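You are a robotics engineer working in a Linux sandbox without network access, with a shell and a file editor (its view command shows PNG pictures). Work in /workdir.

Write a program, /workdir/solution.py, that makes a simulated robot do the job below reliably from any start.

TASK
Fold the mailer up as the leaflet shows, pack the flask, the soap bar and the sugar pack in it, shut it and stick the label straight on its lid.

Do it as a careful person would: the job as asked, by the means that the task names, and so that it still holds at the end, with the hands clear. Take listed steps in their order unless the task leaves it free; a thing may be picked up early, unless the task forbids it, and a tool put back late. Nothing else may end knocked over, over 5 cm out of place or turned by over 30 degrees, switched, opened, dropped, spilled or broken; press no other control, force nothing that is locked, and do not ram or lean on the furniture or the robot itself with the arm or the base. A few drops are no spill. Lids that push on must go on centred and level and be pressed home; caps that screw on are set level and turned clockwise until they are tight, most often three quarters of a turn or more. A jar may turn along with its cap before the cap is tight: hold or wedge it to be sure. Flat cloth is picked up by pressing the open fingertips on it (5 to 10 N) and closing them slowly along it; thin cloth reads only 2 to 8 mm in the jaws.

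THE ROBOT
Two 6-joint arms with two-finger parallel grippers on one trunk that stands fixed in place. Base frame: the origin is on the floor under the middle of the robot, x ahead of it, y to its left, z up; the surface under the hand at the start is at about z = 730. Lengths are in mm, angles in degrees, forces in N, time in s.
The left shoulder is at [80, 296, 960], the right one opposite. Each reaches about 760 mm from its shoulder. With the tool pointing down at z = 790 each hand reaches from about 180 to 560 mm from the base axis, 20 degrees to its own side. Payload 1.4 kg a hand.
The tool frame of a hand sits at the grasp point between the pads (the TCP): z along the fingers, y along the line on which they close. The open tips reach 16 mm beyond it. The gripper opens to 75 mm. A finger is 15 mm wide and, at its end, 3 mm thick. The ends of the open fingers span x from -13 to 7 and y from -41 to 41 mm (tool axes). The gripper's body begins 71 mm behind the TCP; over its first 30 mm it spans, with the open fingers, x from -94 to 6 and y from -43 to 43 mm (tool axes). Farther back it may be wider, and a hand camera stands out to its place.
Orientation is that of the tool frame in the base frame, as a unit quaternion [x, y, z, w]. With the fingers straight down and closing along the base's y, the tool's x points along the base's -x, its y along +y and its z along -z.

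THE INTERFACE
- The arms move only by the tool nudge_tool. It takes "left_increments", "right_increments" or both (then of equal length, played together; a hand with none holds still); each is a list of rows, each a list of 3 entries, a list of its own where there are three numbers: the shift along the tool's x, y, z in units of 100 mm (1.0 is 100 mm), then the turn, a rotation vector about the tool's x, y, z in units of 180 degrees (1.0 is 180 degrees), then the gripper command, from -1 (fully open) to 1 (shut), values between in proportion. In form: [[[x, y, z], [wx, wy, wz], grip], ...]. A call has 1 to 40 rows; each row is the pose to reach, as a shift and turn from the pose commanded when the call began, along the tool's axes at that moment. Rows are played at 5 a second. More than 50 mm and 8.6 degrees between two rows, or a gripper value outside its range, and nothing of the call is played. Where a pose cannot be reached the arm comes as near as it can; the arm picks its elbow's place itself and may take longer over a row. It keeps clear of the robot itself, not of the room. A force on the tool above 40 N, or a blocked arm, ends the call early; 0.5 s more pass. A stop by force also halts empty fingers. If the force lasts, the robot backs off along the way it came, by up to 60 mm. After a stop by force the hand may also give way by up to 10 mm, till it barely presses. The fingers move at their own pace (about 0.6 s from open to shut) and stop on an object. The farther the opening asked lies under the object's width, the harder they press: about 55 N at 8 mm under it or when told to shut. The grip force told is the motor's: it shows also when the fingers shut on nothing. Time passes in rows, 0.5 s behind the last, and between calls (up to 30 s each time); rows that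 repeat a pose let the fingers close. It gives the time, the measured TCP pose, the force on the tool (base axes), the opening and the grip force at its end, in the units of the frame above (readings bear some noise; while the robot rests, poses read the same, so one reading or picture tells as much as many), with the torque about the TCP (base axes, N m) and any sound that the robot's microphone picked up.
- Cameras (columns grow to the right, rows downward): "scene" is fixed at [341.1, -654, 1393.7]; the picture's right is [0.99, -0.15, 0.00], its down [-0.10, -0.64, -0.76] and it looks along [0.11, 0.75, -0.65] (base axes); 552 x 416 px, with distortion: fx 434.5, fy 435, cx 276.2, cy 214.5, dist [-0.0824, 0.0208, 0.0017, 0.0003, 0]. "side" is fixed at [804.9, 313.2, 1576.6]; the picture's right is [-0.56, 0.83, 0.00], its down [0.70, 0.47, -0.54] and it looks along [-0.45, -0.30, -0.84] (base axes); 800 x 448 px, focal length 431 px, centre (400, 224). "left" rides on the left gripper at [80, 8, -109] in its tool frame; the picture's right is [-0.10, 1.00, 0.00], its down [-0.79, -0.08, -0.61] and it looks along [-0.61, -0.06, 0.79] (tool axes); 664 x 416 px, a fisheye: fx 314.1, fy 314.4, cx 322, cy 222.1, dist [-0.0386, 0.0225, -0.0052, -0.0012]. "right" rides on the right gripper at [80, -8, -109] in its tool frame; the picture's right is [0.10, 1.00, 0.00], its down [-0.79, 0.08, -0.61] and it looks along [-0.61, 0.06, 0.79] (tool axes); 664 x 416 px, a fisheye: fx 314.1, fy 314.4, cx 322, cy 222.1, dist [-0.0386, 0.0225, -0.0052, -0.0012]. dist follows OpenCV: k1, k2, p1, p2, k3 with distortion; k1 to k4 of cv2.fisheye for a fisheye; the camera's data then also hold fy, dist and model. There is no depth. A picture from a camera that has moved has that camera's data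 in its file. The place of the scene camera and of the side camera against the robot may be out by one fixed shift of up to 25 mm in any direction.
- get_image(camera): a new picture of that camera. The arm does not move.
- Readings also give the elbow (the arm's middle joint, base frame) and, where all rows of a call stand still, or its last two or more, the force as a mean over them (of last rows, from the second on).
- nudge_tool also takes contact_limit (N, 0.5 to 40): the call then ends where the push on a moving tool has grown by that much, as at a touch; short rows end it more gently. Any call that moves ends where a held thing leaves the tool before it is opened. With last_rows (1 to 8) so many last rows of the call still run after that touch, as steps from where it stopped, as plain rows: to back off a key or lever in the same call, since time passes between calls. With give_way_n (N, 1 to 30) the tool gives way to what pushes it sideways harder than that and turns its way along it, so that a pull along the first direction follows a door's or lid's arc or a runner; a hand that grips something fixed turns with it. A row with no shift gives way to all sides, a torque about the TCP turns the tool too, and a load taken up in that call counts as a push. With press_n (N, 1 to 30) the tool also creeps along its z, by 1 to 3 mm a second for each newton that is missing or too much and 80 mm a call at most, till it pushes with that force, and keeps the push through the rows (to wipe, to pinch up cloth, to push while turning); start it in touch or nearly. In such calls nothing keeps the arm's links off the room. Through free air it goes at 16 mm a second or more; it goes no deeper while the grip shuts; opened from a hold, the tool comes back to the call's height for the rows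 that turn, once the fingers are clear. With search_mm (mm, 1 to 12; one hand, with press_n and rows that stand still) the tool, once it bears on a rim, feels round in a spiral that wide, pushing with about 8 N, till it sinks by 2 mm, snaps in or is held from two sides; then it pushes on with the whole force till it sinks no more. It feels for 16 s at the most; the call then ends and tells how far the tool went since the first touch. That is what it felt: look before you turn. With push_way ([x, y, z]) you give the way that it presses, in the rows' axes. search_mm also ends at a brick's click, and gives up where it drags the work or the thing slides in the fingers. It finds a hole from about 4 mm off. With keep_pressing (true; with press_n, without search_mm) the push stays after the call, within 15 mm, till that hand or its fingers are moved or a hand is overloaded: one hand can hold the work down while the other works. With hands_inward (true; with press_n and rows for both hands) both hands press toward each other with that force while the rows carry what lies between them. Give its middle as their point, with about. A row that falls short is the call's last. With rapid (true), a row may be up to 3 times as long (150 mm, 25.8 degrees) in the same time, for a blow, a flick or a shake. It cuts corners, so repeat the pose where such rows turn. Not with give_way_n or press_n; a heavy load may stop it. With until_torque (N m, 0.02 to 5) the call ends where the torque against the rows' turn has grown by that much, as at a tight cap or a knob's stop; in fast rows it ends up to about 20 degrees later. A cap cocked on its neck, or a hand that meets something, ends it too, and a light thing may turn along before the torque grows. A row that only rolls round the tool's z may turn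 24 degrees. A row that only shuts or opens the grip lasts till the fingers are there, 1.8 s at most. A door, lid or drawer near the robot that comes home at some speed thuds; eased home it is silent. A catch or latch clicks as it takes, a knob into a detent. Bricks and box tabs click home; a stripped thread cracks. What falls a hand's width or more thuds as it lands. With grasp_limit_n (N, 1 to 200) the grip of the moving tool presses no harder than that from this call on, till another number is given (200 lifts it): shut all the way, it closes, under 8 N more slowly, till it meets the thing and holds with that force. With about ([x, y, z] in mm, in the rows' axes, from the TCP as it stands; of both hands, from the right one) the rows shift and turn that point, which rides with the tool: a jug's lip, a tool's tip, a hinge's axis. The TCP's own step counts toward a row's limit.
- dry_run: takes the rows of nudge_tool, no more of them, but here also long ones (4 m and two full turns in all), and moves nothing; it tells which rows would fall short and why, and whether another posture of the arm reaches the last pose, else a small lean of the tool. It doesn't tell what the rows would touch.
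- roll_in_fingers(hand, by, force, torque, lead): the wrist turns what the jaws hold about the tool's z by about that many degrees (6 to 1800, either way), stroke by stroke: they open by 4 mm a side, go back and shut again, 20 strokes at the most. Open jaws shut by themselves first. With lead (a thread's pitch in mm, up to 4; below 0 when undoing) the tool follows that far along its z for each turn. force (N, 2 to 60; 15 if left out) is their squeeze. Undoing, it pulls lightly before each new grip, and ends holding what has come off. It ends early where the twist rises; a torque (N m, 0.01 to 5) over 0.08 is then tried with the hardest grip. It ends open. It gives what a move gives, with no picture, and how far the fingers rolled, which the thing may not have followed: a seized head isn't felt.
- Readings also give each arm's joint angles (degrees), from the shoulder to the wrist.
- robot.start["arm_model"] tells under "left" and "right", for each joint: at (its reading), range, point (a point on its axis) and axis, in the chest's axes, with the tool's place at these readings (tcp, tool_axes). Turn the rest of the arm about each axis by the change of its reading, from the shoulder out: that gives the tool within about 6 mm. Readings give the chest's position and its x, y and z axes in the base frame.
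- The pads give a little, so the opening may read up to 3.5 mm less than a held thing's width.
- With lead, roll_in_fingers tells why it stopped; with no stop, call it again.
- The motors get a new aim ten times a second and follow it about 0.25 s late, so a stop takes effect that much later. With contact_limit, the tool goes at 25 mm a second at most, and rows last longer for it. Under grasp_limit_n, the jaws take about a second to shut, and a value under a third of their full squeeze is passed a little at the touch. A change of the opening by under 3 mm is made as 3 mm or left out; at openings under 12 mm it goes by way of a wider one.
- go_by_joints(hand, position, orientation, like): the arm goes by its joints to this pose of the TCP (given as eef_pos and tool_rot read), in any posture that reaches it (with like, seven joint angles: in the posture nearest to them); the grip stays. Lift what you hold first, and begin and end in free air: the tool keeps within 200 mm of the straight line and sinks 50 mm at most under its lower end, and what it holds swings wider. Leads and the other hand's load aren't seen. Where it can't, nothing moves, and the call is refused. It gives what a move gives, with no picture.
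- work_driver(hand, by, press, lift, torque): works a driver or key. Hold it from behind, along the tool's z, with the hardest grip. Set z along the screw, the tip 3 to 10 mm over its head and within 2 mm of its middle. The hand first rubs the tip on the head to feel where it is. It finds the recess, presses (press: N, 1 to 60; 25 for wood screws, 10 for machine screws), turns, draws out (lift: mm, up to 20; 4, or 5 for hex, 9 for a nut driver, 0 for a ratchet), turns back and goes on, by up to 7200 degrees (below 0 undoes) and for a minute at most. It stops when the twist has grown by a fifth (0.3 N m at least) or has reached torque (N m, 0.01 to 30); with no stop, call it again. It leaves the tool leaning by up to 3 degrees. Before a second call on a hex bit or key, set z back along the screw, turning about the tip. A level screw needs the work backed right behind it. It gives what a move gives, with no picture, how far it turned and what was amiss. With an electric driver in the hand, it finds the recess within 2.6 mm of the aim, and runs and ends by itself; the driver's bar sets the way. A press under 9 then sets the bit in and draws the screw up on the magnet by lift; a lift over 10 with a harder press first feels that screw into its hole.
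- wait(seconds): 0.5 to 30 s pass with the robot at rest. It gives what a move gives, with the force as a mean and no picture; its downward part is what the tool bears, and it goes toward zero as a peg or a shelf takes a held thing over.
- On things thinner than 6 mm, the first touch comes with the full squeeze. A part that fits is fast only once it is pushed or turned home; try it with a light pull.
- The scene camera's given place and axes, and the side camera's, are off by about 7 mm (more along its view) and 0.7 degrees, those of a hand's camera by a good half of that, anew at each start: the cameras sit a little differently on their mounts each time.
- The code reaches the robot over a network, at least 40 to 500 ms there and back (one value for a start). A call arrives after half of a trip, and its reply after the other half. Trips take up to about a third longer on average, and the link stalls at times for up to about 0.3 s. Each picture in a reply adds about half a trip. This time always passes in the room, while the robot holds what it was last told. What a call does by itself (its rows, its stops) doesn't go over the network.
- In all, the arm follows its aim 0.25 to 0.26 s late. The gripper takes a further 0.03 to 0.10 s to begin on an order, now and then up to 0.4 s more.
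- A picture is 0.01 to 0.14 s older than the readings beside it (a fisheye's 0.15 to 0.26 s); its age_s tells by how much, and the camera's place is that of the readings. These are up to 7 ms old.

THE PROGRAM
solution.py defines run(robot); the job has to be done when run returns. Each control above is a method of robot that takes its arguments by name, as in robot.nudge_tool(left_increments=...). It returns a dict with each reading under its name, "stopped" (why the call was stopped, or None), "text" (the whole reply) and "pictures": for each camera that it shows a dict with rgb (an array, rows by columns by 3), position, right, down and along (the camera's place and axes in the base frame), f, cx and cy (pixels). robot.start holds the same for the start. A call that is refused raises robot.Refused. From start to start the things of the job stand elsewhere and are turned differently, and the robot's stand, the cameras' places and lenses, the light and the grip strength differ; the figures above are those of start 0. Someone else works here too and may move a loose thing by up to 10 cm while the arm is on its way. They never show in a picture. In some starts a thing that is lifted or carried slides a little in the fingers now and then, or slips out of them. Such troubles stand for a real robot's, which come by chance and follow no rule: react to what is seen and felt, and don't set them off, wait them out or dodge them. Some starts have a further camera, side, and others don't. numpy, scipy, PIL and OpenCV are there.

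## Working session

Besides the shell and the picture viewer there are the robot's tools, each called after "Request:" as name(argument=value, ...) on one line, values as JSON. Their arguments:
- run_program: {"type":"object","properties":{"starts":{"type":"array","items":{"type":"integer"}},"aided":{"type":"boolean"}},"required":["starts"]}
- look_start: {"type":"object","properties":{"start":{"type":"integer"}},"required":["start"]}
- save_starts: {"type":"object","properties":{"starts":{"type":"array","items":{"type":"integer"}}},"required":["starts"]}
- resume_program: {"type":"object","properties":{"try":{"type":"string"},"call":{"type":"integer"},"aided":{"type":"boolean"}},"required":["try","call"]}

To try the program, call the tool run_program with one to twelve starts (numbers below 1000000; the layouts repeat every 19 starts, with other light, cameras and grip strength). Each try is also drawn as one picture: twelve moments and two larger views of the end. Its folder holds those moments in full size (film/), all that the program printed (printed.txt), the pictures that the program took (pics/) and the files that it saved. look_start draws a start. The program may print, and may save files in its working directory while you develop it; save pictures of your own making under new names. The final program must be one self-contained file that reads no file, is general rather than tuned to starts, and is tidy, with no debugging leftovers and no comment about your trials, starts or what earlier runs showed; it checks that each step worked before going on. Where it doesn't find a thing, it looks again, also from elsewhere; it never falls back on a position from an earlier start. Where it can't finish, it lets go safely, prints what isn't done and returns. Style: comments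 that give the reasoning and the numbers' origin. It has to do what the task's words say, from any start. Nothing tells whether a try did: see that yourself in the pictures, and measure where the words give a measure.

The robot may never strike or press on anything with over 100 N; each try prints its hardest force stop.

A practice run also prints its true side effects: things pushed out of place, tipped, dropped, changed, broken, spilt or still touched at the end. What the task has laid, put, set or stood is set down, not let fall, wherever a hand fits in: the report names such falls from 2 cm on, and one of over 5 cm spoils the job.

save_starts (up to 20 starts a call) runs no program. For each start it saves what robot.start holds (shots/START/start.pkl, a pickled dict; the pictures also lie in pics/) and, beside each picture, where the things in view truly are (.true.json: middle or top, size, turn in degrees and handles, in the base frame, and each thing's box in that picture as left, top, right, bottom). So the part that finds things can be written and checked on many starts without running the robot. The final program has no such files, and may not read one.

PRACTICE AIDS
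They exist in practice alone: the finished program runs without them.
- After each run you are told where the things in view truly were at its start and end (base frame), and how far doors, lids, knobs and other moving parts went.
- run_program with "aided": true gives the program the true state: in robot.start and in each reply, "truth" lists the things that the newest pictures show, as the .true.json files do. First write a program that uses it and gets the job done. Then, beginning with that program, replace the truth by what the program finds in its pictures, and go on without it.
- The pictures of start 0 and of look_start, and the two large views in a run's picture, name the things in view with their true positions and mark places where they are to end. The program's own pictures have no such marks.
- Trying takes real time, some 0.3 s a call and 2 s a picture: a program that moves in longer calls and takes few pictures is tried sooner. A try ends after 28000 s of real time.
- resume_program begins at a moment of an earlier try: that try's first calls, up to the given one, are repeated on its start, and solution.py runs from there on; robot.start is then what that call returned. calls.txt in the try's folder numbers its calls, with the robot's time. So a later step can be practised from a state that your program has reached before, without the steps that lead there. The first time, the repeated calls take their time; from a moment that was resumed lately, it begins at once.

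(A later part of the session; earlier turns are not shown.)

Request:
run_program(starts=[350,351,352,353,354,355,356,357,358,359,360,361], aided=true)

```text
start 350: the program crashed; ended at 140 s after 61 calls; force stops 0; side effects: po label is still touched; picture: runs/111_start350/film.png
truly, at the start (base frame, mm): mailer middle [236.0, -50.0, 731.0], turned -100.0 degrees; flask middle [293.0, 355.0, 740.0], turned 125.0 degrees; mailer inside top [240.0, -51.0, 733.0], turned -100.0 degrees; soap bar middle [430.0, 192.0, 740.0], turned -173.0 degrees; sugar pack middle [452.0, 344.0, 740.0], turned 125.0 degrees; label middle [375.0, -287.0, 805.0], turned -125.0 degrees; mailer back wall middle [326.0, -66.0, 731.0], turned to -0.0 degrees (shut 90.0, open 0.0); mailer lid middle [413.0, -82.0, 731.0], turned to -0.0 degrees (shut 90.0, open 0.0); mailer left inner wall middle [272.0, 151.0, 731.0], turned to 0.0 degrees (shut 90.0, open 0.0); mailer right back ear middle [302.0, -190.0, 731.0], turned to 0.0 degrees (shut 90.0, open 0.0); mailer left wall top middle [266.0, 117.0, 731.0], turned to 0.0 degrees (shut 90.0, open 0.0); mailer right lid wing middle [393.0, -196.0, 731.0], turned to 0.0 degrees (shut 90.0, open 0.0); mailer right outer wall middle [212.0, -183.0, 731.0], turned to -0.0 degrees (shut 90.0, open 0.0); mailer left back ear middle [346.0, 58.0, 731.0], turned to 0.0 degrees (shut 90.0, open 0.0); mailer left outer wall middle [260.0, 83.0, 731.0], turned to -0.0 degrees (shut 90.0, open 0.0); mailer left lid wing middle [434.0, 31.0, 731.0], turned to 0.0 degrees (shut 90.0, open 0.0)
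truly, at the end (base frame, mm): mailer middle [236.0, -50.0, 731.0], turned -100.0 degrees; flask middle [293.0, 355.0, 740.0], turned 125.0 degrees; mailer inside top [240.0, -51.0, 733.0], turned -100.0 degrees; soap bar middle [430.0, 192.0, 740.0], turned -173.0 degrees; sugar pack middle [452.0, 344.0, 740.0], turned 125.0 degrees; label middle [373.0, -289.0, 868.0], turned -125.0 degrees; label feeder middle [425.0, -321.0, 767.0], turned -125.0 degrees; mailer right lid wing middle [393.0, -196.0, 731.0], turned to 0.0 degrees (shut 90.0, open 0.0); mailer right back ear middle [302.0, -190.0, 731.0], turned to 0.0 degrees (shut 90.0, open 0.0); mailer right inner wall middle [200.0, -251.0, 731.0], turned to 0.0 degrees (shut 90.0, open 0.0); mailer right wall top middle [206.0, -218.0, 731.0], turned to 0.0 degrees (shut 90.0, open 0.0); mailer right outer wall middle [212.0, -183.0, 731.0], turned to -0.0 degrees (shut 90.0, open 0.0); mailer lid middle [413.0, -82.0, 731.0], turned to -0.0 degrees (shut 90.0, open 0.0); mailer back wall middle [326.0, -66.0, 731.0], turned to -0.0 degrees (shut 90.0, open 0.0); mailer tuck flap middle [497.0, -97.0, 731.0], turned to -0.0 degrees (shut 90.0, open 0.0); mailer right front ear middle [126.0, -159.0, 731.0], turned to -0.0 degrees (shut 90.0, open 0.0)
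truly, parts that move: mailer back wall turns from 90 (shut) to 0 (open) degrees: -0 at the start, -0 to -0 on the way, -0 at the end; mailer lid turns from 90 (shut) to 0 (open) degrees: -0 at the start, -0 to -0 on the way, -0 at the end; mailer left inner wall turns from 90 (shut) to 0 (open) degrees: 0 at the start, 0 to 0 on the way, 0 at the end; mailer right back ear turns from 90 (shut) to 0 (open) degrees: 0 at the start, 0 to 0 on the way, 0 at the end; mailer left wall top turns from 90 (shut) to 0 (open) degrees: 0 at the start, 0 to 0 on the way, 0 at the end; mailer right lid wing turns from 90 (shut) to 0 (open) degrees: 0 at the start, 0 to 0 on the way, 0 at the end; mailer right outer wall turns from 90 (shut) to 0 (open) degrees: -0 at the start, -0 to -0 on the way, -0 at the end; mailer left back ear turns from 90 (shut) to 0 (open) degrees: 0 at the start, 0 to 0 on the way, 0 at the end

start 351: the program crashed; ended at 147 s after 61 calls; force stops 0; side effects: po label is still touched; picture: runs/111_start351/film.png
truly, at the start (base frame, mm): mailer middle [243.0, 152.0, 731.0], turned -82.0 degrees; flask middle [220.0, 512.0, 740.0], turned 95.0 degrees; mailer inside top [247.0, 153.0, 733.0], turned -82.0 degrees; soap bar middle [499.0, 383.0, 740.0], turned 90.0 degrees; sugar pack middle [399.0, 474.0, 740.0], turned -50.0 degrees; label middle [378.0, -180.0, 805.0], turned -91.0 degrees; mailer right outer wall middle [261.0, 18.0, 731.0], turned to -0.0 degrees (shut 90.0, open 0.0); mailer left inner wall middle [217.0, 355.0, 731.0], turned to 0.0 degrees (shut 90.0, open 0.0); mailer right wall top middle [266.0, -16.0, 731.0], turned to 0.0 degrees (shut 90.0, open 0.0); mailer left wall top middle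 [221.0, 321.0, 731.0], turned to 0.0 degrees (shut 90.0, open 0.0); mailer right back ear middle [348.0, 39.0, 731.0], turned to 0.0 degrees (shut 90.0, open 0.0); mailer right inner wall middle [270.0, -50.0, 731.0], turned to 0.0 degrees (shut 90.0, open 0.0); mailer left outer wall middle [226.0, 286.0, 731.0], turned to -0.0 degrees (shut 90.0, open 0.0); mailer right front ear middle [172.0, 16.0, 731.0], turned to -0.0 degrees (shut 90.0, open 0.0); mailer left back ear middle [315.0, 289.0, 731.0], turned to 0.0 degrees (shut 90.0, open 0.0); mailer back wall middle [333.0, 164.0, 731.0], turned to -0.0 degrees (shut 90.0, open 0.0)
truly, at the end (base frame, mm): mailer middle [243.0, 152.0, 731.0], turned -82.0 degrees; flask middle [220.0, 512.0, 740.0], turned 95.0 degrees; mailer inside top [247.0, 153.0, 733.0], turned -82.0 degrees; soap bar middle [499.0, 383.0, 740.0], turned 90.0 degrees; sugar pack middle [399.0, 474.0, 740.0], turned -50.0 degrees; label middle [377.0, -179.0, 869.0], turned -92.0 degrees; label feeder middle [438.0, -180.0, 767.0], turned -91.0 degrees; mailer right inner wall middle [270.0, -50.0, 731.0], turned to 0.0 degrees (shut 90.0, open 0.0); mailer right wall top middle [266.0, -16.0, 731.0], turned to 0.0 degrees (shut 90.0, open 0.0); mailer left back ear middle [315.0, 289.0, 731.0], turned to 0.0 degrees (shut 90.0, open 0.0); mailer left inner wall middle [217.0, 355.0, 731.0], turned to 0.0 degrees (shut 90.0, open 0.0); mailer left wall top middle [221.0, 321.0, 731.0], turned to 0.0 degrees (shut 90.0, open 0.0); mailer right back ear middle [348.0, 39.0, 731.0], turned to 0.0 degrees (shut 90.0, open 0.0); mailer left outer wall middle [226.0, 286.0, 731.0], turned to -0.0 degrees (shut 90.0, open 0.0); mailer right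 outer wall middle [261.0, 18.0, 731.0], turned to -0.0 degrees (shut 90.0, open 0.0); mailer left lid wing middle [407.0, 290.0, 731.0], turned to 0.0 degrees (shut 90.0, open 0.0)
truly, parts that move: mailer right outer wall turns from 90 (shut) to 0 (open) degrees: -0 at the start, -0 to -0 on the way, -0 at the end; mailer left inner wall turns from 90 (shut) to 0 (open) degrees: 0 at the start, 0 to 0 on the way, 0 at the end; mailer right wall top turns from 90 (shut) to 0 (open) degrees: 0 at the start, 0 to 0 on the way, 0 at the end; mailer left wall top turns from 90 (shut) to 0 (open) degrees: 0 at the start, 0 to 0 on the way, 0 at the end; mailer right back ear turns from 90 (shut) to 0 (open) degrees: 0 at the start, 0 to 0 on the way, 0 at the end; mailer right inner wall turns from 90 (shut) to 0 (open) degrees: 0 at the start, 0 to 0 on the way, 0 at the end; mailer left outer wall turns from 90 (shut) to 0 (open) degrees: -0 at the start, -0 to -0 on the way, -0 at the end; mailer right front ear turns from 90 (shut) to 0 (open) degrees: -0 at the start, -0 to -0 on the way, -0 at the end

start 352: the program crashed; ended at 150 s after 61 calls; force stops 0; side effects: po label is still touched; picture: runs/111_start352/film.png
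truly, at the start (base frame, mm): mailer middle [388.0, 133.0, 731.0], turned -85.0 degrees; flask middle [510.0, 386.0, 740.0], turned 2.0 degrees; mailer inside top [392.0, 133.0, 733.0], turned -85.0 degrees; soap bar middle [648.0, 418.0, 740.0], turned -75.0 degrees; sugar pack middle [582.0, 526.0, 740.0], turned -6.0 degrees; label middle [456.0, -204.0, 805.0], turned -100.0 degrees; mailer right front ear middle [310.0, 0.0, 731.0], turned to -0.0 degrees (shut 90.0, open 0.0); mailer right outer wall middle [400.0, -1.0, 731.0], turned to -0.0 degrees (shut 90.0, open 0.0); mailer right wall top middle [403.0, -36.0, 731.0], turned to 0.0 degrees (shut 90.0, open 0.0); mailer left front ear middle [289.0, 251.0, 731.0], turned to -0.0 degrees (shut 90.0, open 0.0); mailer front wall middle [298.0, 125.0, 731.0], turned to 0.0 degrees (shut 90.0, open 0.0); mailer left inner wall middle [371.0, 336.0, 731.0], turned to 0.0 degrees (shut 90.0, open 0.0); mailer left wall top middle [374.0, 302.0, 731.0], turned to 0.0 degrees (shut 90.0, open 0.0); mailer right inner wall middle [406.0, -70.0, 731.0], turned to 0.0 degrees (shut 90.0, open 0.0); mailer left outer wall middle [377.0, 268.0, 731.0], turned to -0.0 degrees (shut 90.0, open 0.0); mailer left back ear middle [466.0, 266.0, 731.0], turned to 0.0 degrees (shut 90.0, open 0.0)
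truly, at the end (base frame, mm): mailer middle [388.0, 133.0, 731.0], turned -85.0 degrees; flask middle [510.0, 386.0, 740.0], turned 2.0 degrees; mailer inside top [392.0, 133.0, 733.0], turned -85.0 degrees; soap bar middle [648.0, 418.0, 740.0], turned -75.0 degrees; sugar pack middle [582.0, 526.0, 740.0], turned -6.0 degrees; label middle [457.0, -202.0, 870.0], turned -101.0 degrees; label feeder middle [515.0, -215.0, 767.0], turned -100.0 degrees; mailer right inner wall middle [406.0, -70.0, 731.0], turned to 0.0 degrees (shut 90.0, open 0.0); mailer right wall top middle [403.0, -36.0, 731.0], turned to 0.0 degrees (shut 90.0, open 0.0); mailer left inner wall middle [371.0, 336.0, 731.0], turned to 0.0 degrees (shut 90.0, open 0.0); mailer right outer wall middle [400.0, -1.0, 731.0], turned to -0.0 degrees (shut 90.0, open 0.0); mailer left wall top middle [374.0, 302.0, 731.0], turned to 0.0 degrees (shut 90.0, open 0.0); mailer right back ear middle [488.0, 15.0, 731.0], turned to 0.0 degrees (shut 90.0, open 0.0); mailer left front ear middle [289.0, 251.0, 731.0], turned to -0.0 degrees (shut 90.0, open 0.0); mailer left outer wall middle [377.0, 268.0, 731.0], turned to -0.0 degrees (shut 90.0, open 0.0); mailer right front ear middle [310.0, 0.0, 731.0], turned to -0.0 degrees (shut 90.0, open 0.0)
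truly, parts that move: mailer right front ear turns from 90 (shut) to 0 (open) degrees: -0 at the start, -0 to -0 on the way, -0 at the end; mailer right outer wall turns from 90 (shut) to 0 (open) degrees: -0 at the start, -0 to -0 on the way, -0 at the end; mailer right wall top turns from 90 (shut) to 0 (open) degrees: 0 at the start, 0 to 0 on the way, 0 at the end; mailer left front ear turns from 90 (shut) to 0 (open) degrees: -0 at the start, -0 to -0 on the way, -0 at the end; mailer front wall turns from 90 (shut) to 0 (open) degrees: 0 at the start, 0 to 0 on the way, 0 at the end; mailer left inner wall turns from 90 (shut) to 0 (open) degrees: 0 at the start, 0 to 0 on the way, 0 at the end; mailer left wall top turns from 90 (shut) to 0 (open) degrees: 0 at the start, 0 to 0 on the way, 0 at the end; mailer right inner wall turns from 90 (shut) to 0 (open) degrees: 0 at the start, 0 to 0 on the way, 0 at the end

start 353: the program crashed; ended at 148 s after 61 calls; force stops 0; side effects: po label is still touched; picture: runs/111_start353/film.png
truly, at the start (base frame, mm): mailer middle [330.0, -24.0, 732.0], turned -73.0 degrees; flask middle [256.0, 361.0, 740.0], turned -165.0 degrees; mailer inside top [334.0, -23.0, 733.0], turned -73.0 degrees; soap bar middle [439.0, 330.0, 740.0], turned -91.0 degrees; sugar pack middle [508.0, 229.0, 740.0], turned 16.0 degrees; label middle [283.0, -303.0, 805.0], turned -111.0 degrees; mailer front wall middle [244.0, -50.0, 732.0], turned to 0.0 degrees (shut 90.0, open 0.0); mailer left inner wall middle [271.0, 171.0, 732.0], turned to 0.0 degrees (shut 90.0, open 0.0); mailer left wall top middle [281.0, 138.0, 732.0], turned to 0.0 degrees (shut 90.0, open 0.0); mailer right front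 ear middle [282.0, -171.0, 732.0], turned to 0.0 degrees (shut 90.0, open 0.0); mailer right outer wall middle [369.0, -153.0, 732.0], turned to 0.0 degrees (shut 90.0, open 0.0); mailer left back ear middle [379.0, 122.0, 732.0], turned to 0.0 degrees (shut 90.0, open 0.0); mailer left outer wall middle [291.0, 105.0, 732.0], turned to 0.0 degrees (shut 90.0, open 0.0); mailer left front ear middle [208.0, 71.0, 732.0], turned to 0.0 degrees (shut 90.0, open 0.0); mailer back wall middle [417.0, 2.0, 732.0], turned to -0.0 degrees (shut 90.0, open 0.0); mailer right wall top middle [380.0, -187.0, 732.0], turned to -0.0 degrees (shut 90.0, open 0.0)
truly, at the end (base frame, mm): mailer middle [330.0, -24.0, 732.0], turned -73.0 degrees; flask middle [256.0, 361.0, 740.0], turned -165.0 degrees; mailer inside top [334.0, -23.0, 733.0], turned -73.0 degrees; soap bar middle [439.0, 330.0, 740.0], turned -91.0 degrees; sugar pack middle [508.0, 229.0, 740.0], turned 16.0 degrees; label middle [279.0, -302.0, 875.0], turned -112.0 degrees; label feeder middle [339.0, -325.0, 767.0], turned -111.0 degrees; mailer right front ear middle [282.0, -171.0, 732.0], turned to 0.0 degrees (shut 90.0, open 0.0); mailer right inner wall middle [389.0, -220.0, 732.0], turned to -0.0 degrees (shut 90.0, open 0.0); mailer right wall top middle [380.0, -187.0, 732.0], turned to -0.0 degrees (shut 90.0, open 0.0); mailer right outer wall middle [369.0, -153.0, 732.0], turned to 0.0 degrees (shut 90.0, open 0.0); mailer front wall middle [244.0, -50.0, 732.0], turned to 0.0 degrees (shut 90.0, open 0.0); mailer right back ear middle [452.0, -119.0, 732.0], turned to -0.0 degrees (shut 90.0, open 0.0); mailer left inner wall middle [271.0, 171.0, 732.0], turned to 0.0 degrees (shut 90.0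, open 0.0); mailer left wall top middle [281.0, 138.0, 732.0], turned to 0.0 degrees (shut 90.0, open 0.0); mailer left back ear middle [379.0, 122.0, 732.0], turned to 0.0 degrees (shut 90.0, open 0.0)
truly, parts that move: mailer front wall turns from 90 (shut) to 0 (open) degrees: 0 at the start, 0 to 0 on the way, 0 at the end; mailer left inner wall turns from 90 (shut) to 0 (open) degrees: 0 at the start, 0 to 0 on the way, 0 at the end; mailer left wall top turns from 90 (shut) to 0 (open) degrees: 0 at the start, 0 to 0 on the way, 0 at the end; mailer right front ear turns from 90 (shut) to 0 (open) degrees: 0 at the start, 0 to 0 on the way, 0 at the end; mailer right outer wall turns from 90 (shut) to 0 (open) degrees: 0 at the start, 0 to 0 on the way, 0 at the end; mailer left back ear turns from 90 (shut) to 0 (open) degrees: 0 at the start, 0 to 0 on the way, 0 at the end; mailer left outer wall turns from 90 (shut) to 0 (open) degrees: 0 at the start, 0 to 0 on the way, 0 at the end; mailer left front ear turns from 90 (shut) to 0 (open) degrees: 0 at the start, 0 to 0 on the way, 0 at the end

start 354: the program crashed; ended at 169 s after 58 calls; force stops 1, the hardest at 66 N; side effects: po label is still touched; picture: runs/111_start354/film.png
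truly, at the start (base frame, mm): mailer middle [333.0, 29.0, 731.0], turned -96.0 degrees; flask middle [311.0, 352.0, 740.0], turned 73.0 degrees; mailer inside top [337.0, 28.0, 733.0], turned -96.0 degrees; soap bar middle [614.0, 364.0, 740.0], turned 105.0 degrees; sugar pack middle [465.0, 290.0, 740.0], turned -25.0 degrees; label middle [519.0, -341.0, 805.0], turned -88.0 degrees; mailer front wall middle [243.0, 38.0, 731.0], turned to 0.0 degrees (shut 90.0, open 0.0); mailer right front ear middle [231.0, -87.0, 731.0], turned to -0.0 degrees (shut 90.0, open 0.0); mailer right outer wall middle [318.0, -106.0, 731.0], turned to -0.0 degrees (shut 90.0, open 0.0); mailer right wall top middle [315.0, -140.0, 731.0], turned to 0.0 degrees (shut 90.0, open 0.0); mailer back wall middle [423.0, 19.0, 731.0], turned to -0.0 degrees (shut 90.0, open 0.0); mailer right inner wall middle [311.0, -174.0, 731.0], turned to 0.0 degrees (shut 90.0, open 0.0); mailer right back ear middle [408.0, -106.0, 731.0], turned to 0.0 degrees (shut 90.0, open 0.0); mailer left inner wall middle [355.0, 231.0, 731.0], turned to 0.0 degrees (shut 90.0, open 0.0); mailer left front ear middle [258.0, 163.0, 731.0], turned to -0.0 degrees (shut 90.0, open 0.0); mailer left wall top middle [351.0, 197.0, 731.0], turned to 0.0 degrees (shut 90.0, open 0.0)
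truly, at the end (base frame, mm): mailer middle [333.0, 29.0, 731.0], turned -96.0 degrees; flask middle [311.0, 352.0, 740.0], turned 73.0 degrees; mailer inside top [337.0, 28.0, 733.0], turned -96.0 degrees; soap bar middle [614.0, 364.0, 740.0], turned 105.0 degrees; sugar pack middle [465.0, 290.0, 740.0], turned -25.0 degrees; label middle [523.0, -340.0, 822.0], turned -87.0 degrees; label feeder middle [578.0, -338.0, 767.0], turned -88.0 degrees; mailer right lid wing middle [500.0, -105.0, 731.0], turned to 0.0 degrees (shut 90.0, open 0.0); mailer right back ear middle [408.0, -106.0, 731.0], turned to 0.0 degrees (shut 90.0, open 0.0); mailer right inner wall middle [311.0, -174.0, 731.0], turned to 0.0 degrees (shut 90.0, open 0.0); mailer left inner wall middle [355.0, 231.0, 731.0], turned to 0.0 degrees (shut 90.0, open 0.0); mailer right wall top middle [315.0, -140.0, 731.0], turned to 0.0 degrees (shut 90.0, open 0.0); mailer left wall top middle [351.0, 197.0, 731.0], turned to 0.0 degrees (shut 90.0, open 0.0); mailer right outer wall middle [318.0, -106.0, 731.0], turned to -0.0 degrees (shut 90.0, open 0.0); mailer left front ear middle [258.0, 163.0, 731.0], turned to -0.0 degrees (shut 90.0, open 0.0); mailer left outer wall middle [347.0, 163.0, 731.0], turned to -0.0 degrees (shut 90.0, open 0.0)
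truly, parts that move: mailer front wall turns from 90 (shut) to 0 (open) degrees: 0 at the start, 0 to 0 on the way, 0 at the end; mailer right front ear turns from 90 (shut) to 0 (open) degrees: -0 at the start, -0 to -0 on the way, -0 at the end; mailer right outer wall turns from 90 (shut) to 0 (open) degrees: -0 at the start, -0 to -0 on the way, -0 at the end; mailer right wall top turns from 90 (shut) to 0 (open) degrees: 0 at the start, 0 to 0 on the way, 0 at the end; mailer back wall turns from 90 (shut) to 0 (open) degrees: -0 at the start, -0 to -0 on the way, -0 at the end; mailer right inner wall turns from 90 (shut) to 0 (open) degrees: 0 at the start, 0 to 0 on the way, 0 at the end; mailer right back ear turns from 90 (shut) to 0 (open) degrees: 0 at the start, 0 to 0 on the way, 0 at the end; mailer left inner wall turns from 90 (shut) to 0 (open) degrees: 0 at the start, 0 to 0 on the way, 0 at the end

start 355: the program crashed; ended at 144 s after 61 calls; force stops 0; side effects: po label is still touched; picture: runs/111_start355/film.png
truly, at the start (base frame, mm): mailer middle [283.0, -17.0, 731.0], turned -114.0 degrees; flask middle [287.0, 398.0, 740.0], turned -154.0 degrees; mailer inside top [287.0, -19.0, 733.0], turned -114.0 degrees; soap bar middle [598.0, 385.0, 740.0], turned 64.0 degrees; sugar pack middle [529.0, 215.0, 740.0], turned -71.0 degrees; label middle [279.0, -311.0, 805.0], turned -106.0 degrees; mailer back wall middle [366.0, -54.0, 731.0], turned to -0.0 degrees (shut 90.0, open 0.0); mailer left inner wall middle [366.0, 169.0, 731.0], turned to 0.0 degrees (shut 90.0, open 0.0); mailer right back ear middle [313.0, -169.0, 731.0], turned to 0.0 degrees (shut 90.0, open 0.0); mailer left wall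 top middle [352.0, 138.0, 731.0], turned to 0.0 degrees (shut 90.0, open 0.0); mailer right outer wall middle [228.0, -141.0, 731.0], turned to -0.0 degrees (shut 90.0, open 0.0); mailer left front ear middle [253.0, 134.0, 731.0], turned to -0.0 degrees (shut 90.0, open 0.0); mailer left outer wall middle [338.0, 106.0, 731.0], turned to -0.0 degrees (shut 90.0, open 0.0); mailer lid middle [447.0, -90.0, 731.0], turned to -0.0 degrees (shut 90.0, open 0.0); mailer right wall top middle [214.0, -173.0, 731.0], turned to 0.0 degrees (shut 90.0, open 0.0); mailer right lid wing middle [401.0, -196.0, 731.0], turned to 0.0 degrees (shut 90.0, open 0.0)
truly, at the end (base frame, mm): mailer middle [283.0, -17.0, 731.0], turned -114.0 degrees; flask middle [287.0, 398.0, 740.0], turned -154.0 degrees; mailer inside top [287.0, -19.0, 733.0], turned -114.0 degrees; soap bar middle [598.0, 385.0, 740.0], turned 64.0 degrees; sugar pack middle [529.0, 215.0, 740.0], turned -71.0 degrees; label middle [276.0, -309.0, 868.0], turned -105.0 degrees; label feeder middle [336.0, -327.0, 767.0], turned -106.0 degrees; mailer right inner wall middle [200.0, -204.0, 731.0], turned to 0.0 degrees (shut 90.0, open 0.0); mailer right wall top middle [214.0, -173.0, 731.0], turned to 0.0 degrees (shut 90.0, open 0.0); mailer right back ear middle [313.0, -169.0, 731.0], turned to 0.0 degrees (shut 90.0, open 0.0); mailer right outer wall middle [228.0, -141.0, 731.0], turned to -0.0 degrees (shut 90.0, open 0.0); mailer right lid wing middle [401.0, -196.0, 731.0], turned to 0.0 degrees (shut 90.0, open 0.0); mailer right front ear middle [150.0, -96.0, 731.0], turned to -0.0 degrees (shut 90.0, open 0.0); mailer back wall middle [366.0, -54.0, 731.0], turned to -0.0 degrees (shut 90.0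, open 0.0); mailer left inner wall middle [366.0, 169.0, 731.0], turned to 0.0 degrees (shut 90.0, open 0.0); mailer lid middle [447.0, -90.0, 731.0], turned to -0.0 degrees (shut 90.0, open 0.0)
truly, parts that move: mailer back wall turns from 90 (shut) to 0 (open) degrees: -0 at the start, -0 to -0 on the way, -0 at the end; mailer left inner wall turns from 90 (shut) to 0 (open) degrees: 0 at the start, 0 to 0 on the way, 0 at the end; mailer right back ear turns from 90 (shut) to 0 (open) degrees: 0 at the start, 0 to 0 on the way, 0 at the end; mailer left wall top turns from 90 (shut) to 0 (open) degrees: 0 at the start, 0 to 0 on the way, 0 at the end; mailer right outer wall turns from 90 (shut) to 0 (open) degrees: -0 at the start, -0 to -0 on the way, -0 at the end; mailer left front ear turns from 90 (shut) to 0 (open) degrees: -0 at the start, -0 to -0 on the way, -0 at the end; mailer left outer wall turns from 90 (shut) to 0 (open) degrees: -0 at the start, -0 to -0 on the way, -0 at the end; mailer lid turns from 90 (shut) to 0 (open) degrees: -0 at the start, -0 to -0 on the way, -0 at the end

start 356: the program crashed; ended at 148 s after 61 calls; force stops 0; side effects: po label is still touched; picture: runs/111_start356/film.png
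truly, at the start (base frame, mm): mailer middle [293.0, 25.0, 731.0], turned -83.0 degrees; flask middle [424.0, 407.0, 740.0], turned -174.0 degrees; mailer inside top [297.0, 25.0, 733.0], turned -83.0 degrees; soap bar middle [433.0, 320.0, 740.0], turned -9.0 degrees; sugar pack middle [551.0, 390.0, 740.0], turned -122.0 degrees; label middle [458.0, -243.0, 805.0], turned -107.0 degrees; mailer front wall middle [204.0, 14.0, 731.0], turned to 0.0 degrees (shut 90.0, open 0.0); mailer back wall middle [383.0, 35.0, 731.0], turned to -0.0 degrees (shut 90.0, open 0.0); mailer right outer wall middle [309.0, -109.0, 731.0], turned to -0.0 degrees (shut 90.0, open 0.0); mailer right front ear middle [219.0, -111.0, 731.0], turned to -0.0 degrees (shut 90.0, open 0.0); mailer left outer wall middle [278.0, 159.0, 731.0], turned to -0.0 degrees (shut 90.0, open 0.0); mailer left front ear middle [190.0, 140.0, 731.0], turned to -0.0 degrees (shut 90.0, open 0.0); mailer right wall top middle [313.0, -144.0, 731.0], turned to 0.0 degrees (shut 90.0, open 0.0); mailer right back ear middle [396.0, -91.0, 731.0], turned to 0.0 degrees (shut 90.0, open 0.0); mailer left back ear middle [367.0, 160.0, 731.0], turned to 0.0 degrees (shut 90.0, open 0.0); mailer left wall top middle [274.0, 193.0, 731.0], turned to 0.0 degrees (shut 90.0, open 0.0)
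truly, at the end (base frame, mm): mailer middle [293.0, 25.0, 731.0], turned -83.0 degrees; flask middle [424.0, 407.0, 740.0], turned -174.0 degrees; mailer inside top [297.0, 25.0, 733.0], turned -83.0 degrees; soap bar middle [433.0, 320.0, 740.0], turned -9.0 degrees; sugar pack middle [551.0, 390.0, 740.0], turned -122.0 degrees; label middle [456.0, -239.0, 866.0], turned -106.0 degrees; label feeder middle [515.0, -260.0, 767.0], turned -107.0 degrees; mailer right inner wall middle [317.0, -178.0, 731.0], turned to 0.0 degrees (shut 90.0, open 0.0); mailer right back ear middle [396.0, -91.0, 731.0], turned to 0.0 degrees (shut 90.0, open 0.0); mailer right wall top middle [313.0, -144.0, 731.0], turned to 0.0 degrees (shut 90.0, open 0.0); mailer right lid wing middle [485.0, -69.0, 731.0], turned to 0.0 degrees (shut 90.0, open 0.0); mailer right outer wall middle [309.0, -109.0, 731.0], turned to -0.0 degrees (shut 90.0, open 0.0); mailer left inner wall middle [270.0, 227.0, 731.0], turned to 0.0 degrees (shut 90.0, open 0.0); mailer right front ear middle [219.0, -111.0, 731.0], turned to -0.0 degrees (shut 90.0, open 0.0); mailer left wall top middle [274.0, 193.0, 731.0], turned to 0.0 degrees (shut 90.0, open 0.0); mailer back wall middle [383.0, 35.0, 731.0], turned to -0.0 degrees (shut 90.0, open 0.0)
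truly, parts that move: mailer front wall turns from 90 (shut) to 0 (open) degrees: 0 at the start, 0 to 0 on the way, 0 at the end; mailer back wall turns from 90 (shut) to 0 (open) degrees: -0 at the start, -0 to -0 on the way, -0 at the end; mailer right outer wall turns from 90 (shut) to 0 (open) degrees: -0 at the start, -0 to -0 on the way, -0 at the end; mailer right front ear turns from 90 (shut) to 0 (open) degrees: -0 at the start, -0 to -0 on the way, -0 at the end; mailer left outer wall turns from 90 (shut) to 0 (open) degrees: -0 at the start, -0 to -0 on the way, -0 at the end; mailer left front ear turns from 90 (shut) to 0 (open) degrees: -0 at the start, -0 to -0 on the way, -0 at the end; mailer right wall top turns from 90 (shut) to 0 (open) degrees: 0 at the start, 0 to 0 on the way, 0 at the end; mailer right back ear turns from 90 (shut) to 0 (open) degrees: 0 at the start, 0 to 0 on the way, 0 at the end

start 357: the program crashed; ended at 143 s after 61 calls; force stops 0; side effects: po label is still touched; picture: runs/111_start357/film.png
truly, at the start (base frame, mm): mailer middle [275.0, 162.0, 731.0], turned -84.0 degrees; flask middle [353.0, 447.0, 740.0], turned 4.0 degrees; mailer inside top [279.0, 162.0, 733.0], turned -84.0 degrees; soap bar middle [491.0, 427.0, 740.0], turned 73.0 degrees; sugar pack middle [225.0, 452.0, 740.0], turned -96.0 degrees; label middle [243.0, -300.0, 805.0], turned -65.0 degrees; mailer right outer wall middle [290.0, 28.0, 731.0], turned to -0.0 degrees (shut 90.0, open 0.0); mailer right wall top middle [294.0, -7.0, 731.0], turned to 0.0 degrees (shut 90.0, open 0.0); mailer right front ear middle [200.0, 27.0, 731.0], turned to -0.0 degrees (shut 90.0, open 0.0); mailer right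 inner wall middle [298.0, -41.0, 731.0], turned to 0.0 degrees (shut 90.0, open 0.0); mailer left inner wall middle [252.0, 365.0, 731.0], turned to 0.0 degrees (shut 90.0, open 0.0); mailer left wall top middle [256.0, 331.0, 731.0], turned to 0.0 degrees (shut 90.0, open 0.0); mailer right back ear middle [378.0, 47.0, 731.0], turned to 0.0 degrees (shut 90.0, open 0.0); mailer left outer wall middle [260.0, 296.0, 731.0], turned to -0.0 degrees (shut 90.0, open 0.0); mailer left front ear middle [172.0, 278.0, 731.0], turned to -0.0 degrees (shut 90.0, open 0.0); mailer front wall middle [185.0, 152.0, 731.0], turned to 0.0 degrees (shut 90.0, open 0.0)
truly, at the end (base frame, mm): mailer middle [275.0, 162.0, 731.0], turned -84.0 degrees; flask middle [353.0, 447.0, 740.0], turned 4.0 degrees; mailer inside top [279.0, 162.0, 733.0], turned -84.0 degrees; soap bar middle [491.0, 427.0, 740.0], turned 73.0 degrees; sugar pack middle [225.0, 452.0, 740.0], turned -96.0 degrees; label middle [241.0, -305.0, 869.0], turned -73.0 degrees; label feeder middle [297.0, -274.0, 767.0], turned -65.0 degrees; mailer left inner wall middle [252.0, 365.0, 731.0], turned to 0.0 degrees (shut 90.0, open 0.0); mailer left wall top middle [256.0, 331.0, 731.0], turned to 0.0 degrees (shut 90.0, open 0.0); mailer left outer wall middle [260.0, 296.0, 731.0], turned to -0.0 degrees (shut 90.0, open 0.0); mailer left back ear middle [350.0, 297.0, 731.0], turned to 0.0 degrees (shut 90.0, open 0.0); mailer left lid wing middle [441.0, 297.0, 731.0], turned to 0.0 degrees (shut 90.0, open 0.0); mailer left front ear middle [172.0, 278.0, 731.0], turned to -0.0 degrees (shut 90.0, open 0.0); mailer right inner wall middle [298.0, -41.0, 731.0], turned to 0.0 degrees (shut 90.0, open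 0.0); mailer back wall middle [365.0, 172.0, 731.0], turned to -0.0 degrees (shut 90.0, open 0.0); mailer lid middle [453.0, 182.0, 731.0], turned to -0.0 degrees (shut 90.0, open 0.0)
truly, parts that move: mailer right outer wall turns from 90 (shut) to 0 (open) degrees: -0 at the start, -0 to -0 on the way, -0 at the end; mailer right wall top turns from 90 (shut) to 0 (open) degrees: 0 at the start, 0 to 0 on the way, 0 at the end; mailer right front ear turns from 90 (shut) to 0 (open) degrees: -0 at the start, -0 to -0 on the way, -0 at the end; mailer right inner wall turns from 90 (shut) to 0 (open) degrees: 0 at the start, 0 to 0 on the way, 0 at the end; mailer left inner wall turns from 90 (shut) to 0 (open) degrees: 0 at the start, 0 to 0 on the way, 0 at the end; mailer left wall top turns from 90 (shut) to 0 (open) degrees: 0 at the start, 0 to 0 on the way, 0 at the end; mailer right back ear turns from 90 (shut) to 0 (open) degrees: 0 at the start, 0 to 0 on the way, 0 at the end; mailer left outer wall turns from 90 (shut) to 0 (open) degrees: -0 at the start, -0 to -0 on the way, -0 at the end

start 358: the program crashed; ended at 142 s after 61 calls; force stops 0; side effects: po label is still touched; picture: runs/111_start358/film.png
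truly, at the start (base frame, mm): mailer middle [297.0, -54.0, 731.0], turned -94.0 degrees; flask middle [224.0, 393.0, 740.0], turned -83.0 degrees; mailer inside top [301.0, -55.0, 733.0], turned -94.0 degrees; soap bar middle [386.0, 279.0, 740.0], turned -96.0 degrees; sugar pack middle [275.0, 270.0, 740.0], turned 72.0 degrees; label middle [326.0, -383.0, 805.0], turned -118.0 degrees; mailer front wall middle [207.0, -49.0, 731.0], turned to 0.0 degrees (shut 90.0, open 0.0); mailer left inner wall middle [310.0, 149.0, 731.0], turned to 0.0 degrees (shut 90.0, open 0.0); mailer left wall top middle [308.0, 115.0, 731.0], turned to 0.0 degrees (shut 90.0, open 0.0); mailer back wall middle [387.0, -60.0, 731.0], turned to -0.0 degrees (shut 90.0, open 0.0); mailer left outer wall middle [305.0, 80.0, 731.0], turned to -0.0 degrees (shut 90.0, open 0.0); mailer left front ear middle [216.0, 77.0, 731.0], turned to -0.0 degrees (shut 90.0, open 0.0); mailer right outer wall middle [288.0, -189.0, 731.0], turned to -0.0 degrees (shut 90.0, open 0.0); mailer right front ear middle [200.0, -175.0, 731.0], turned to -0.0 degrees (shut 90.0, open 0.0); mailer left back ear middle [394.0, 66.0, 731.0], turned to 0.0 degrees (shut 90.0, open 0.0); mailer right back ear middle [378.0, -186.0, 731.0], turned to 0.0 degrees (shut 90.0, open 0.0)
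truly, at the end (base frame, mm): mailer middle [297.0, -54.0, 731.0], turned -94.0 degrees; flask middle [224.0, 393.0, 740.0], turned -83.0 degrees; mailer inside top [301.0, -55.0, 733.0], turned -94.0 degrees; soap bar middle [386.0, 279.0, 740.0], turned -96.0 degrees; sugar pack middle [275.0, 270.0, 740.0], turned 72.0 degrees; label middle [324.0, -379.0, 877.0], turned -118.0 degrees; label feeder middle [379.0, -411.0, 767.0], turned -118.0 degrees; mailer right inner wall middle [284.0, -258.0, 731.0], turned to 0.0 degrees (shut 90.0, open 0.0); mailer right wall top middle [286.0, -224.0, 731.0], turned to 0.0 degrees (shut 90.0, open 0.0); mailer right outer wall middle [288.0, -189.0, 731.0], turned to -0.0 degrees (shut 90.0, open 0.0); mailer right back ear middle [378.0, -186.0, 731.0], turned to 0.0 degrees (shut 90.0, open 0.0); mailer right front ear middle [200.0, -175.0, 731.0], turned to -0.0 degrees (shut 90.0, open 0.0); mailer right lid wing middle [469.0, -181.0, 731.0], turned to 0.0 degrees (shut 90.0, open 0.0); mailer left inner wall middle [310.0, 149.0, 731.0], turned to 0.0 degrees (shut 90.0, open 0.0); mailer left wall top middle [308.0, 115.0, 731.0], turned to 0.0 degrees (shut 90.0, open 0.0); mailer back wall middle [387.0, -60.0, 731.0], turned to -0.0 degrees (shut 90.0, open 0.0)
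truly, parts that move: mailer front wall turns from 90 (shut) to 0 (open) degrees: 0 at the start, 0 to 0 on the way, 0 at the end; mailer left inner wall turns from 90 (shut) to 0 (open) degrees: 0 at the start, 0 to 0 on the way, 0 at the end; mailer left wall top turns from 90 (shut) to 0 (open) degrees: 0 at the start, 0 to 0 on the way, 0 at the end; mailer back wall turns from 90 (shut) to 0 (open) degrees: -0 at the start, -0 to -0 on the way, -0 at the end; mailer left outer wall turns from 90 (shut) to 0 (open) degrees: -0 at the start, -0 to -0 on the way, -0 at the end; mailer left front ear turns from 90 (shut) to 0 (open) degrees: -0 at the start, -0 to -0 on the way, -0 at the end; mailer right outer wall turns from 90 (shut) to 0 (open) degrees: -0 at the start, -0 to -0 on the way, -0 at the end; mailer right front ear turns from 90 (shut) to 0 (open) degrees: -0 at the start, -0 to -0 on the way, -0 at the end

start 359: the program crashed; ended at 150 s after 61 calls; force stops 0; side effects: po label is still touched; picture: runs/111_start359/film.png
truly, at the start (base frame, mm): mailer middle [272.0, 58.0, 731.0], turned -86.0 degrees; flask middle [428.0, 362.0, 740.0], turned -63.0 degrees; mailer inside top [276.0, 58.0, 733.0], turned -86.0 degrees; soap bar middle [545.0, 387.0, 740.0], turned -166.0 degrees; sugar pack middle [405.0, 496.0, 740.0], turned 137.0 degrees; label middle [462.0, -276.0, 805.0], turned -110.0 degrees; mailer right outer wall middle [282.0, -77.0, 731.0], turned to -0.0 degrees (shut 90.0, open 0.0); mailer right front ear middle [192.0, -75.0, 731.0], turned to -0.0 degrees (shut 90.0, open 0.0); mailer front wall middle [182.0, 51.0, 731.0], turned to -0.0 degrees (shut 90.0, open 0.0); mailer right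 wall top middle [284.0, -111.0, 731.0], turned to 0.0 degrees (shut 90.0, open 0.0); mailer right back ear middle [370.0, -61.0, 731.0], turned to 0.0 degrees (shut 90.0, open 0.0); mailer back wall middle [362.0, 65.0, 731.0], turned to -0.0 degrees (shut 90.0, open 0.0); mailer right inner wall middle [287.0, -146.0, 731.0], turned to 0.0 degrees (shut 90.0, open 0.0); mailer right lid wing middle [460.0, -44.0, 731.0], turned to 0.0 degrees (shut 90.0, open 0.0); mailer lid middle [451.0, 71.0, 731.0], turned to -0.0 degrees (shut 90.0, open 0.0); mailer left outer wall middle [262.0, 193.0, 731.0], turned to -0.0 degrees (shut 90.0, open 0.0)
truly, at the end (base frame, mm): mailer middle [272.0, 58.0, 731.0], turned -86.0 degrees; flask middle [428.0, 362.0, 740.0], turned -63.0 degrees; mailer inside top [276.0, 58.0, 733.0], turned -86.0 degrees; soap bar middle [545.0, 387.0, 740.0], turned -166.0 degrees; sugar pack middle [405.0, 496.0, 740.0], turned 137.0 degrees; label middle [459.0, -269.0, 862.0], turned -109.0 degrees; label feeder middle [518.0, -297.0, 767.0], turned -110.0 degrees; mailer right inner wall middle [287.0, -146.0, 731.0], turned to 0.0 degrees (shut 90.0, open 0.0); mailer left inner wall middle [257.0, 262.0, 731.0], turned to 0.0 degrees (shut 90.0, open 0.0); mailer right back ear middle [370.0, -61.0, 731.0], turned to 0.0 degrees (shut 90.0, open 0.0); mailer right wall top middle [284.0, -111.0, 731.0], turned to 0.0 degrees (shut 90.0, open 0.0); mailer right lid wing middle [460.0, -44.0, 731.0], turned to 0.0 degrees (shut 90.0, open 0.0); mailer left wall top middle [259.0, 227.0, 731.0], turned to 0.0 degrees (shut 90.0, open 0.0); mailer right outer wall middle [282.0, -77.0, 731.0], turned to -0.0 degrees (shut 90.0, open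 0.0); mailer left outer wall middle [262.0, 193.0, 731.0], turned to -0.0 degrees (shut 90.0, open 0.0); mailer left back ear middle [351.0, 190.0, 731.0], turned to 0.0 degrees (shut 90.0, open 0.0)
truly, parts that move: mailer right outer wall turns from 90 (shut) to 0 (open) degrees: -0 at the start, -0 to -0 on the way, -0 at the end; mailer right front ear turns from 90 (shut) to 0 (open) degrees: -0 at the start, -0 to -0 on the way, -0 at the end; mailer front wall turns from 90 (shut) to 0 (open) degrees: -0 at the start, -0 to -0 on the way, -0 at the end; mailer right wall top turns from 90 (shut) to 0 (open) degrees: 0 at the start, 0 to 0 on the way, 0 at the end; mailer right back ear turns from 90 (shut) to 0 (open) degrees: 0 at the start, 0 to 0 on the way, 0 at the end; mailer back wall turns from 90 (shut) to 0 (open) degrees: -0 at the start, -0 to -0 on the way, -0 at the end; mailer right inner wall turns from 90 (shut) to 0 (open) degrees: 0 at the start, 0 to 0 on the way, 0 at the end; mailer right lid wing turns from 90 (shut) to 0 (open) degrees: 0 at the start, 0 to 0 on the way, 0 at the end

start 360: the program crashed; ended at 146 s after 61 calls; force stops 0; side effects: po label is still touched; picture: runs/111_start360/film.png
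truly, at the start (base frame, mm): mailer middle [319.0, 78.0, 731.0], turned -95.0 degrees; flask middle [308.0, 396.0, 740.0], turned -51.0 degrees; mailer inside top [323.0, 77.0, 733.0], turned -95.0 degrees; soap bar middle [447.0, 454.0, 740.0], turned -7.0 degrees; sugar pack middle [563.0, 371.0, 740.0], turned 5.0 degrees; label middle [403.0, -198.0, 805.0], turned -64.0 degrees; mailer right front ear middle [219.0, -40.0, 731.0], turned to -0.0 degrees (shut 90.0, open 0.0); mailer right outer wall middle [307.0, -57.0, 731.0], turned to -0.0 degrees (shut 90.0, open 0.0); mailer front wall middle [229.0, 86.0, 731.0], turned to 0.0 degrees (shut 90.0, open 0.0); mailer right wall top middle [304.0, -91.0, 731.0], turned to 0.0 degrees (shut 90.0, open 0.0); mailer right inner wall middle [301.0, -126.0, 731.0], turned to 0.0 degrees (shut 90.0, open 0.0); mailer right back ear middle [397.0, -56.0, 731.0], turned to 0.0 degrees (shut 90.0, open 0.0); mailer left inner wall middle [336.0, 281.0, 731.0], turned to 0.0 degrees (shut 90.0, open 0.0); mailer back wall middle [409.0, 70.0, 731.0], turned to -0.0 degrees (shut 90.0, open 0.0); mailer left wall top middle [334.0, 247.0, 731.0], turned to 0.0 degrees (shut 90.0, open 0.0); mailer left outer wall middle [331.0, 212.0, 731.0], turned to -0.0 degrees (shut 90.0, open 0.0)
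truly, at the end (base frame, mm): mailer middle [319.0, 78.0, 731.0], turned -95.0 degrees; flask middle [308.0, 396.0, 740.0], turned -51.0 degrees; mailer inside top [323.0, 77.0, 733.0], turned -95.0 degrees; soap bar middle [447.0, 454.0, 740.0], turned -7.0 degrees; sugar pack middle [563.0, 371.0, 740.0], turned 5.0 degrees; label middle [401.0, -199.0, 864.0], turned -64.0 degrees; label feeder middle [456.0, -171.0, 767.0], turned -64.0 degrees; mailer right inner wall middle [301.0, -126.0, 731.0], turned to 0.0 degrees (shut 90.0, open 0.0); mailer right wall top middle [304.0, -91.0, 731.0], turned to 0.0 degrees (shut 90.0, open 0.0); mailer right back ear middle [397.0, -56.0, 731.0], turned to 0.0 degrees (shut 90.0, open 0.0); mailer right outer wall middle [307.0, -57.0, 731.0], turned to -0.0 degrees (shut 90.0, open 0.0); mailer right lid wing middle [488.0, -53.0, 731.0], turned to 0.0 degrees (shut 90.0, open 0.0); mailer left inner wall middle [336.0, 281.0, 731.0], turned to 0.0 degrees (shut 90.0, open 0.0); mailer left wall top middle [334.0, 247.0, 731.0], turned to 0.0 degrees (shut 90.0, open 0.0); mailer right front ear middle [219.0, -40.0, 731.0], turned to -0.0 degrees (shut 90.0, open 0.0); mailer left outer wall middle [331.0, 212.0, 731.0], turned to -0.0 degrees (shut 90.0, open 0.0)
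truly, parts that move: mailer right front ear turns from 90 (shut) to 0 (open) degrees: -0 at the start, -0 to -0 on the way, -0 at the end; mailer right outer wall turns from 90 (shut) to 0 (open) degrees: -0 at the start, -0 to -0 on the way, -0 at the end; mailer front wall turns from 90 (shut) to 0 (open) degrees: 0 at the start, 0 to 0 on the way, 0 at the end; mailer right wall top turns from 90 (shut) to 0 (open) degrees: 0 at the start, 0 to 0 on the way, 0 at the end; mailer right inner wall turns from 90 (shut) to 0 (open) degrees: 0 at the start, 0 to 0 on the way, 0 at the end; mailer right back ear turns from 90 (shut) to 0 (open) degrees: 0 at the start, 0 to 0 on the way, 0 at the end; mailer left inner wall turns from 90 (shut) to 0 (open) degrees: 0 at the start, 0 to 0 on the way, 0 at the end; mailer back wall turns from 90 (shut) to 0 (open) degrees: -0 at the start, -0 to -0 on the way, -0 at the end

start 361: the program crashed; ended at 155 s after 61 calls; force stops 0; side effects: po label is still touched; picture: runs/111_start361/film.png
truly, at the start (base frame, mm): mailer middle [371.0, 35.0, 731.0], turned -127.0 degrees; flask middle [413.0, 320.0, 740.0], turned -149.0 degrees; mailer inside top [374.0, 33.0, 733.0], turned -127.0 degrees; soap bar middle [638.0, 232.0, 740.0], turned -177.0 degrees; sugar pack middle [545.0, 276.0, 740.0], turned 113.0 degrees; label middle [491.0, -295.0, 805.0], turned -98.0 degrees; mailer right outer wall middle [290.0, -72.0, 731.0], turned to -0.0 degrees (shut 90.0, open 0.0); mailer right back ear middle [366.0, -119.0, 731.0], turned to 0.0 degrees (shut 90.0, open 0.0); mailer right wall top middle [268.0, -100.0, 731.0], turned to 0.0 degrees (shut 90.0, open 0.0); mailer right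 inner wall middle [248.0, -128.0, 731.0], turned to 0.0 degrees (shut 90.0, open 0.0); mailer right front ear middle [224.0, -12.0, 731.0], turned to -0.0 degrees (shut 90.0, open 0.0); mailer back wall middle [443.0, -20.0, 731.0], turned to -0.0 degrees (shut 90.0, open 0.0); mailer right lid wing middle [445.0, -165.0, 731.0], turned to 0.0 degrees (shut 90.0, open 0.0); mailer left front ear middle [376.0, 190.0, 731.0], turned to -0.0 degrees (shut 90.0, open 0.0); mailer front wall middle [299.0, 90.0, 731.0], turned to 0.0 degrees (shut 90.0, open 0.0); mailer lid middle [514.0, -73.0, 731.0], turned to -0.0 degrees (shut 90.0, open 0.0)
truly, at the end (base frame, mm): mailer middle [371.0, 35.0, 731.0], turned -127.0 degrees; flask middle [413.0, 320.0, 740.0], turned -149.0 degrees; mailer inside top [374.0, 33.0, 733.0], turned -127.0 degrees; soap bar middle [638.0, 232.0, 740.0], turned -177.0 degrees; sugar pack middle [545.0, 276.0, 740.0], turned 113.0 degrees; label middle [488.0, -292.0, 870.0], turned -97.0 degrees; label feeder middle [550.0, -303.0, 767.0], turned -98.0 degrees; mailer right lid wing middle [445.0, -165.0, 731.0], turned to 0.0 degrees (shut 90.0, open 0.0); mailer tuck flap middle [582.0, -125.0, 731.0], turned to -0.0 degrees (shut 90.0, open 0.0); mailer right back ear middle [366.0, -119.0, 731.0], turned to 0.0 degrees (shut 90.0, open 0.0); mailer lid middle [514.0, -73.0, 731.0], turned to -0.0 degrees (shut 90.0, open 0.0); mailer back wall middle [443.0, -20.0, 731.0], turned to -0.0 degrees (shut 90.0, open 0.0); mailer left front ear middle [376.0, 190.0, 731.0], turned to -0.0 degrees (shut 90.0, open 0.0); mailer right inner wall middle [248.0, -128.0, 731.0], turned to 0.0 degrees (shut 90.0, open 0.0); mailer right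 wall top middle [268.0, -100.0, 731.0], turned to 0.0 degrees (shut 90.0, open 0.0); mailer right outer wall middle [290.0, -72.0, 731.0], turned to -0.0 degrees (shut 90.0, open 0.0)
truly, parts that move: mailer right outer wall turns from 90 (shut) to 0 (open) degrees: -0 at the start, -0 to -0 on the way, -0 at the end; mailer right back ear turns from 90 (shut) to 0 (open) degrees: 0 at the start, 0 to 0 on the way, 0 at the end; mailer right wall top turns from 90 (shut) to 0 (open) degrees: 0 at the start, 0 to 0 on the way, 0 at the end; mailer right inner wall turns from 90 (shut) to 0 (open) degrees: 0 at the start, 0 to 0 on the way, 0 at the end; mailer right front ear turns from 90 (shut) to 0 (open) degrees: -0 at the start, -0 to -0 on the way, -0 at the end; mailer back wall turns from 90 (shut) to 0 (open) degrees: -0 at the start, -0 to -0 on the way, -0 at the end; mailer right lid wing turns from 90 (shut) to 0 (open) degrees: 0 at the start, 0 to 0 on the way, 0 at the end; mailer left front ear turns from 90 (shut) to 0 (open) degrees: -0 at the start, -0 to -0 on the way, -0 at the end
```

```bash
cd /workdir && tools/final.sh && diff old/final_109.py solution.py; for s in $(seq 350 361); do echo -n "$s "; grep -h PEEL runs/111_start$s/*.txt | sed 's/.*PEEL//' | head -1 | tr -s ' '; done
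```

```text
2741 ../solution.py
2298c2298,2299
<         lifts it about the peel bar (at Y = -2) into the pads' plane. Jaws that closed on it as it lies would wring it off the bar."""
---
>         lifts it about the peel bar (at Y = -2) into the pads' plane. Jaws that closed on it as it lies would wring it off the bar.
>         The tip rises midway between the bar and the free edge (Y = -23): near the edge it would push the label back instead."""
2301c2302
<         steps = (-35, -18, wide), (-16, -18, wide), (-15, -2, 20), (-8, 5.5, 0)
---
>         steps = (-35, -18, wide), (-15, -21, wide), (-12, -5, 26), (-8, 5.5, 0)
350  0 0 (0, 50, 0) tip [-0.9 -6.5 67.1] label [ 2.8 -0.5 63. ] tilt 39 yaw 0
351  5 -4 (180, 50, -44) tip [ 0.2 -2.8 65.1] label [-1. -1. 64.] tilt 39 yaw -1
352  -3 5 (0, 50, 0) tip [-0.8 -9.2 75.5] label [-2.1 0.7 65. ] tilt 42 yaw -1
353  0 6 (0, 28, 0) tip [-1.3 -6.4 75. ] label [ 0.4 -4.1 70. ] tilt 55 yaw -1
354 355  -2 5 (0, 28, 0) tip [-1.1 -7.8 72.9] label [-1.1 -3.4 63. ] tilt 52 yaw 1
356  0 6 (0, 28, 0) tip [-3.3 -7.8 75.2] label [-3.3 -3.1 61. ] tilt 64 yaw 0
357  0 5 (180, 23, -44) tip [ 4.9 -7.4 69.1] label [ 4.3 -3.2 64. ] tilt 67 yaw -8
358  5 -4 (0, 28, 0) tip [-3.9 0.1 66.7] label [-2.6 -3.6 72. ] tilt 61 yaw 0
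359  -4 3 (0, 28, 0) tip [-0.2 -9.8 70.1] label [-5.9 -4.3 57. ] tilt 64 yaw 1
360  0 -4 (0, 23, 0) tip [ 0.4 -4.3 65.6] label [ 0.4 -1.3 60. ] tilt 46 yaw 0
361  0 0 (0, 42, 0) tip [-3.6 -6.4 69.8] label [-2.6 -3.4 65. ] tilt 33 yaw 1
```

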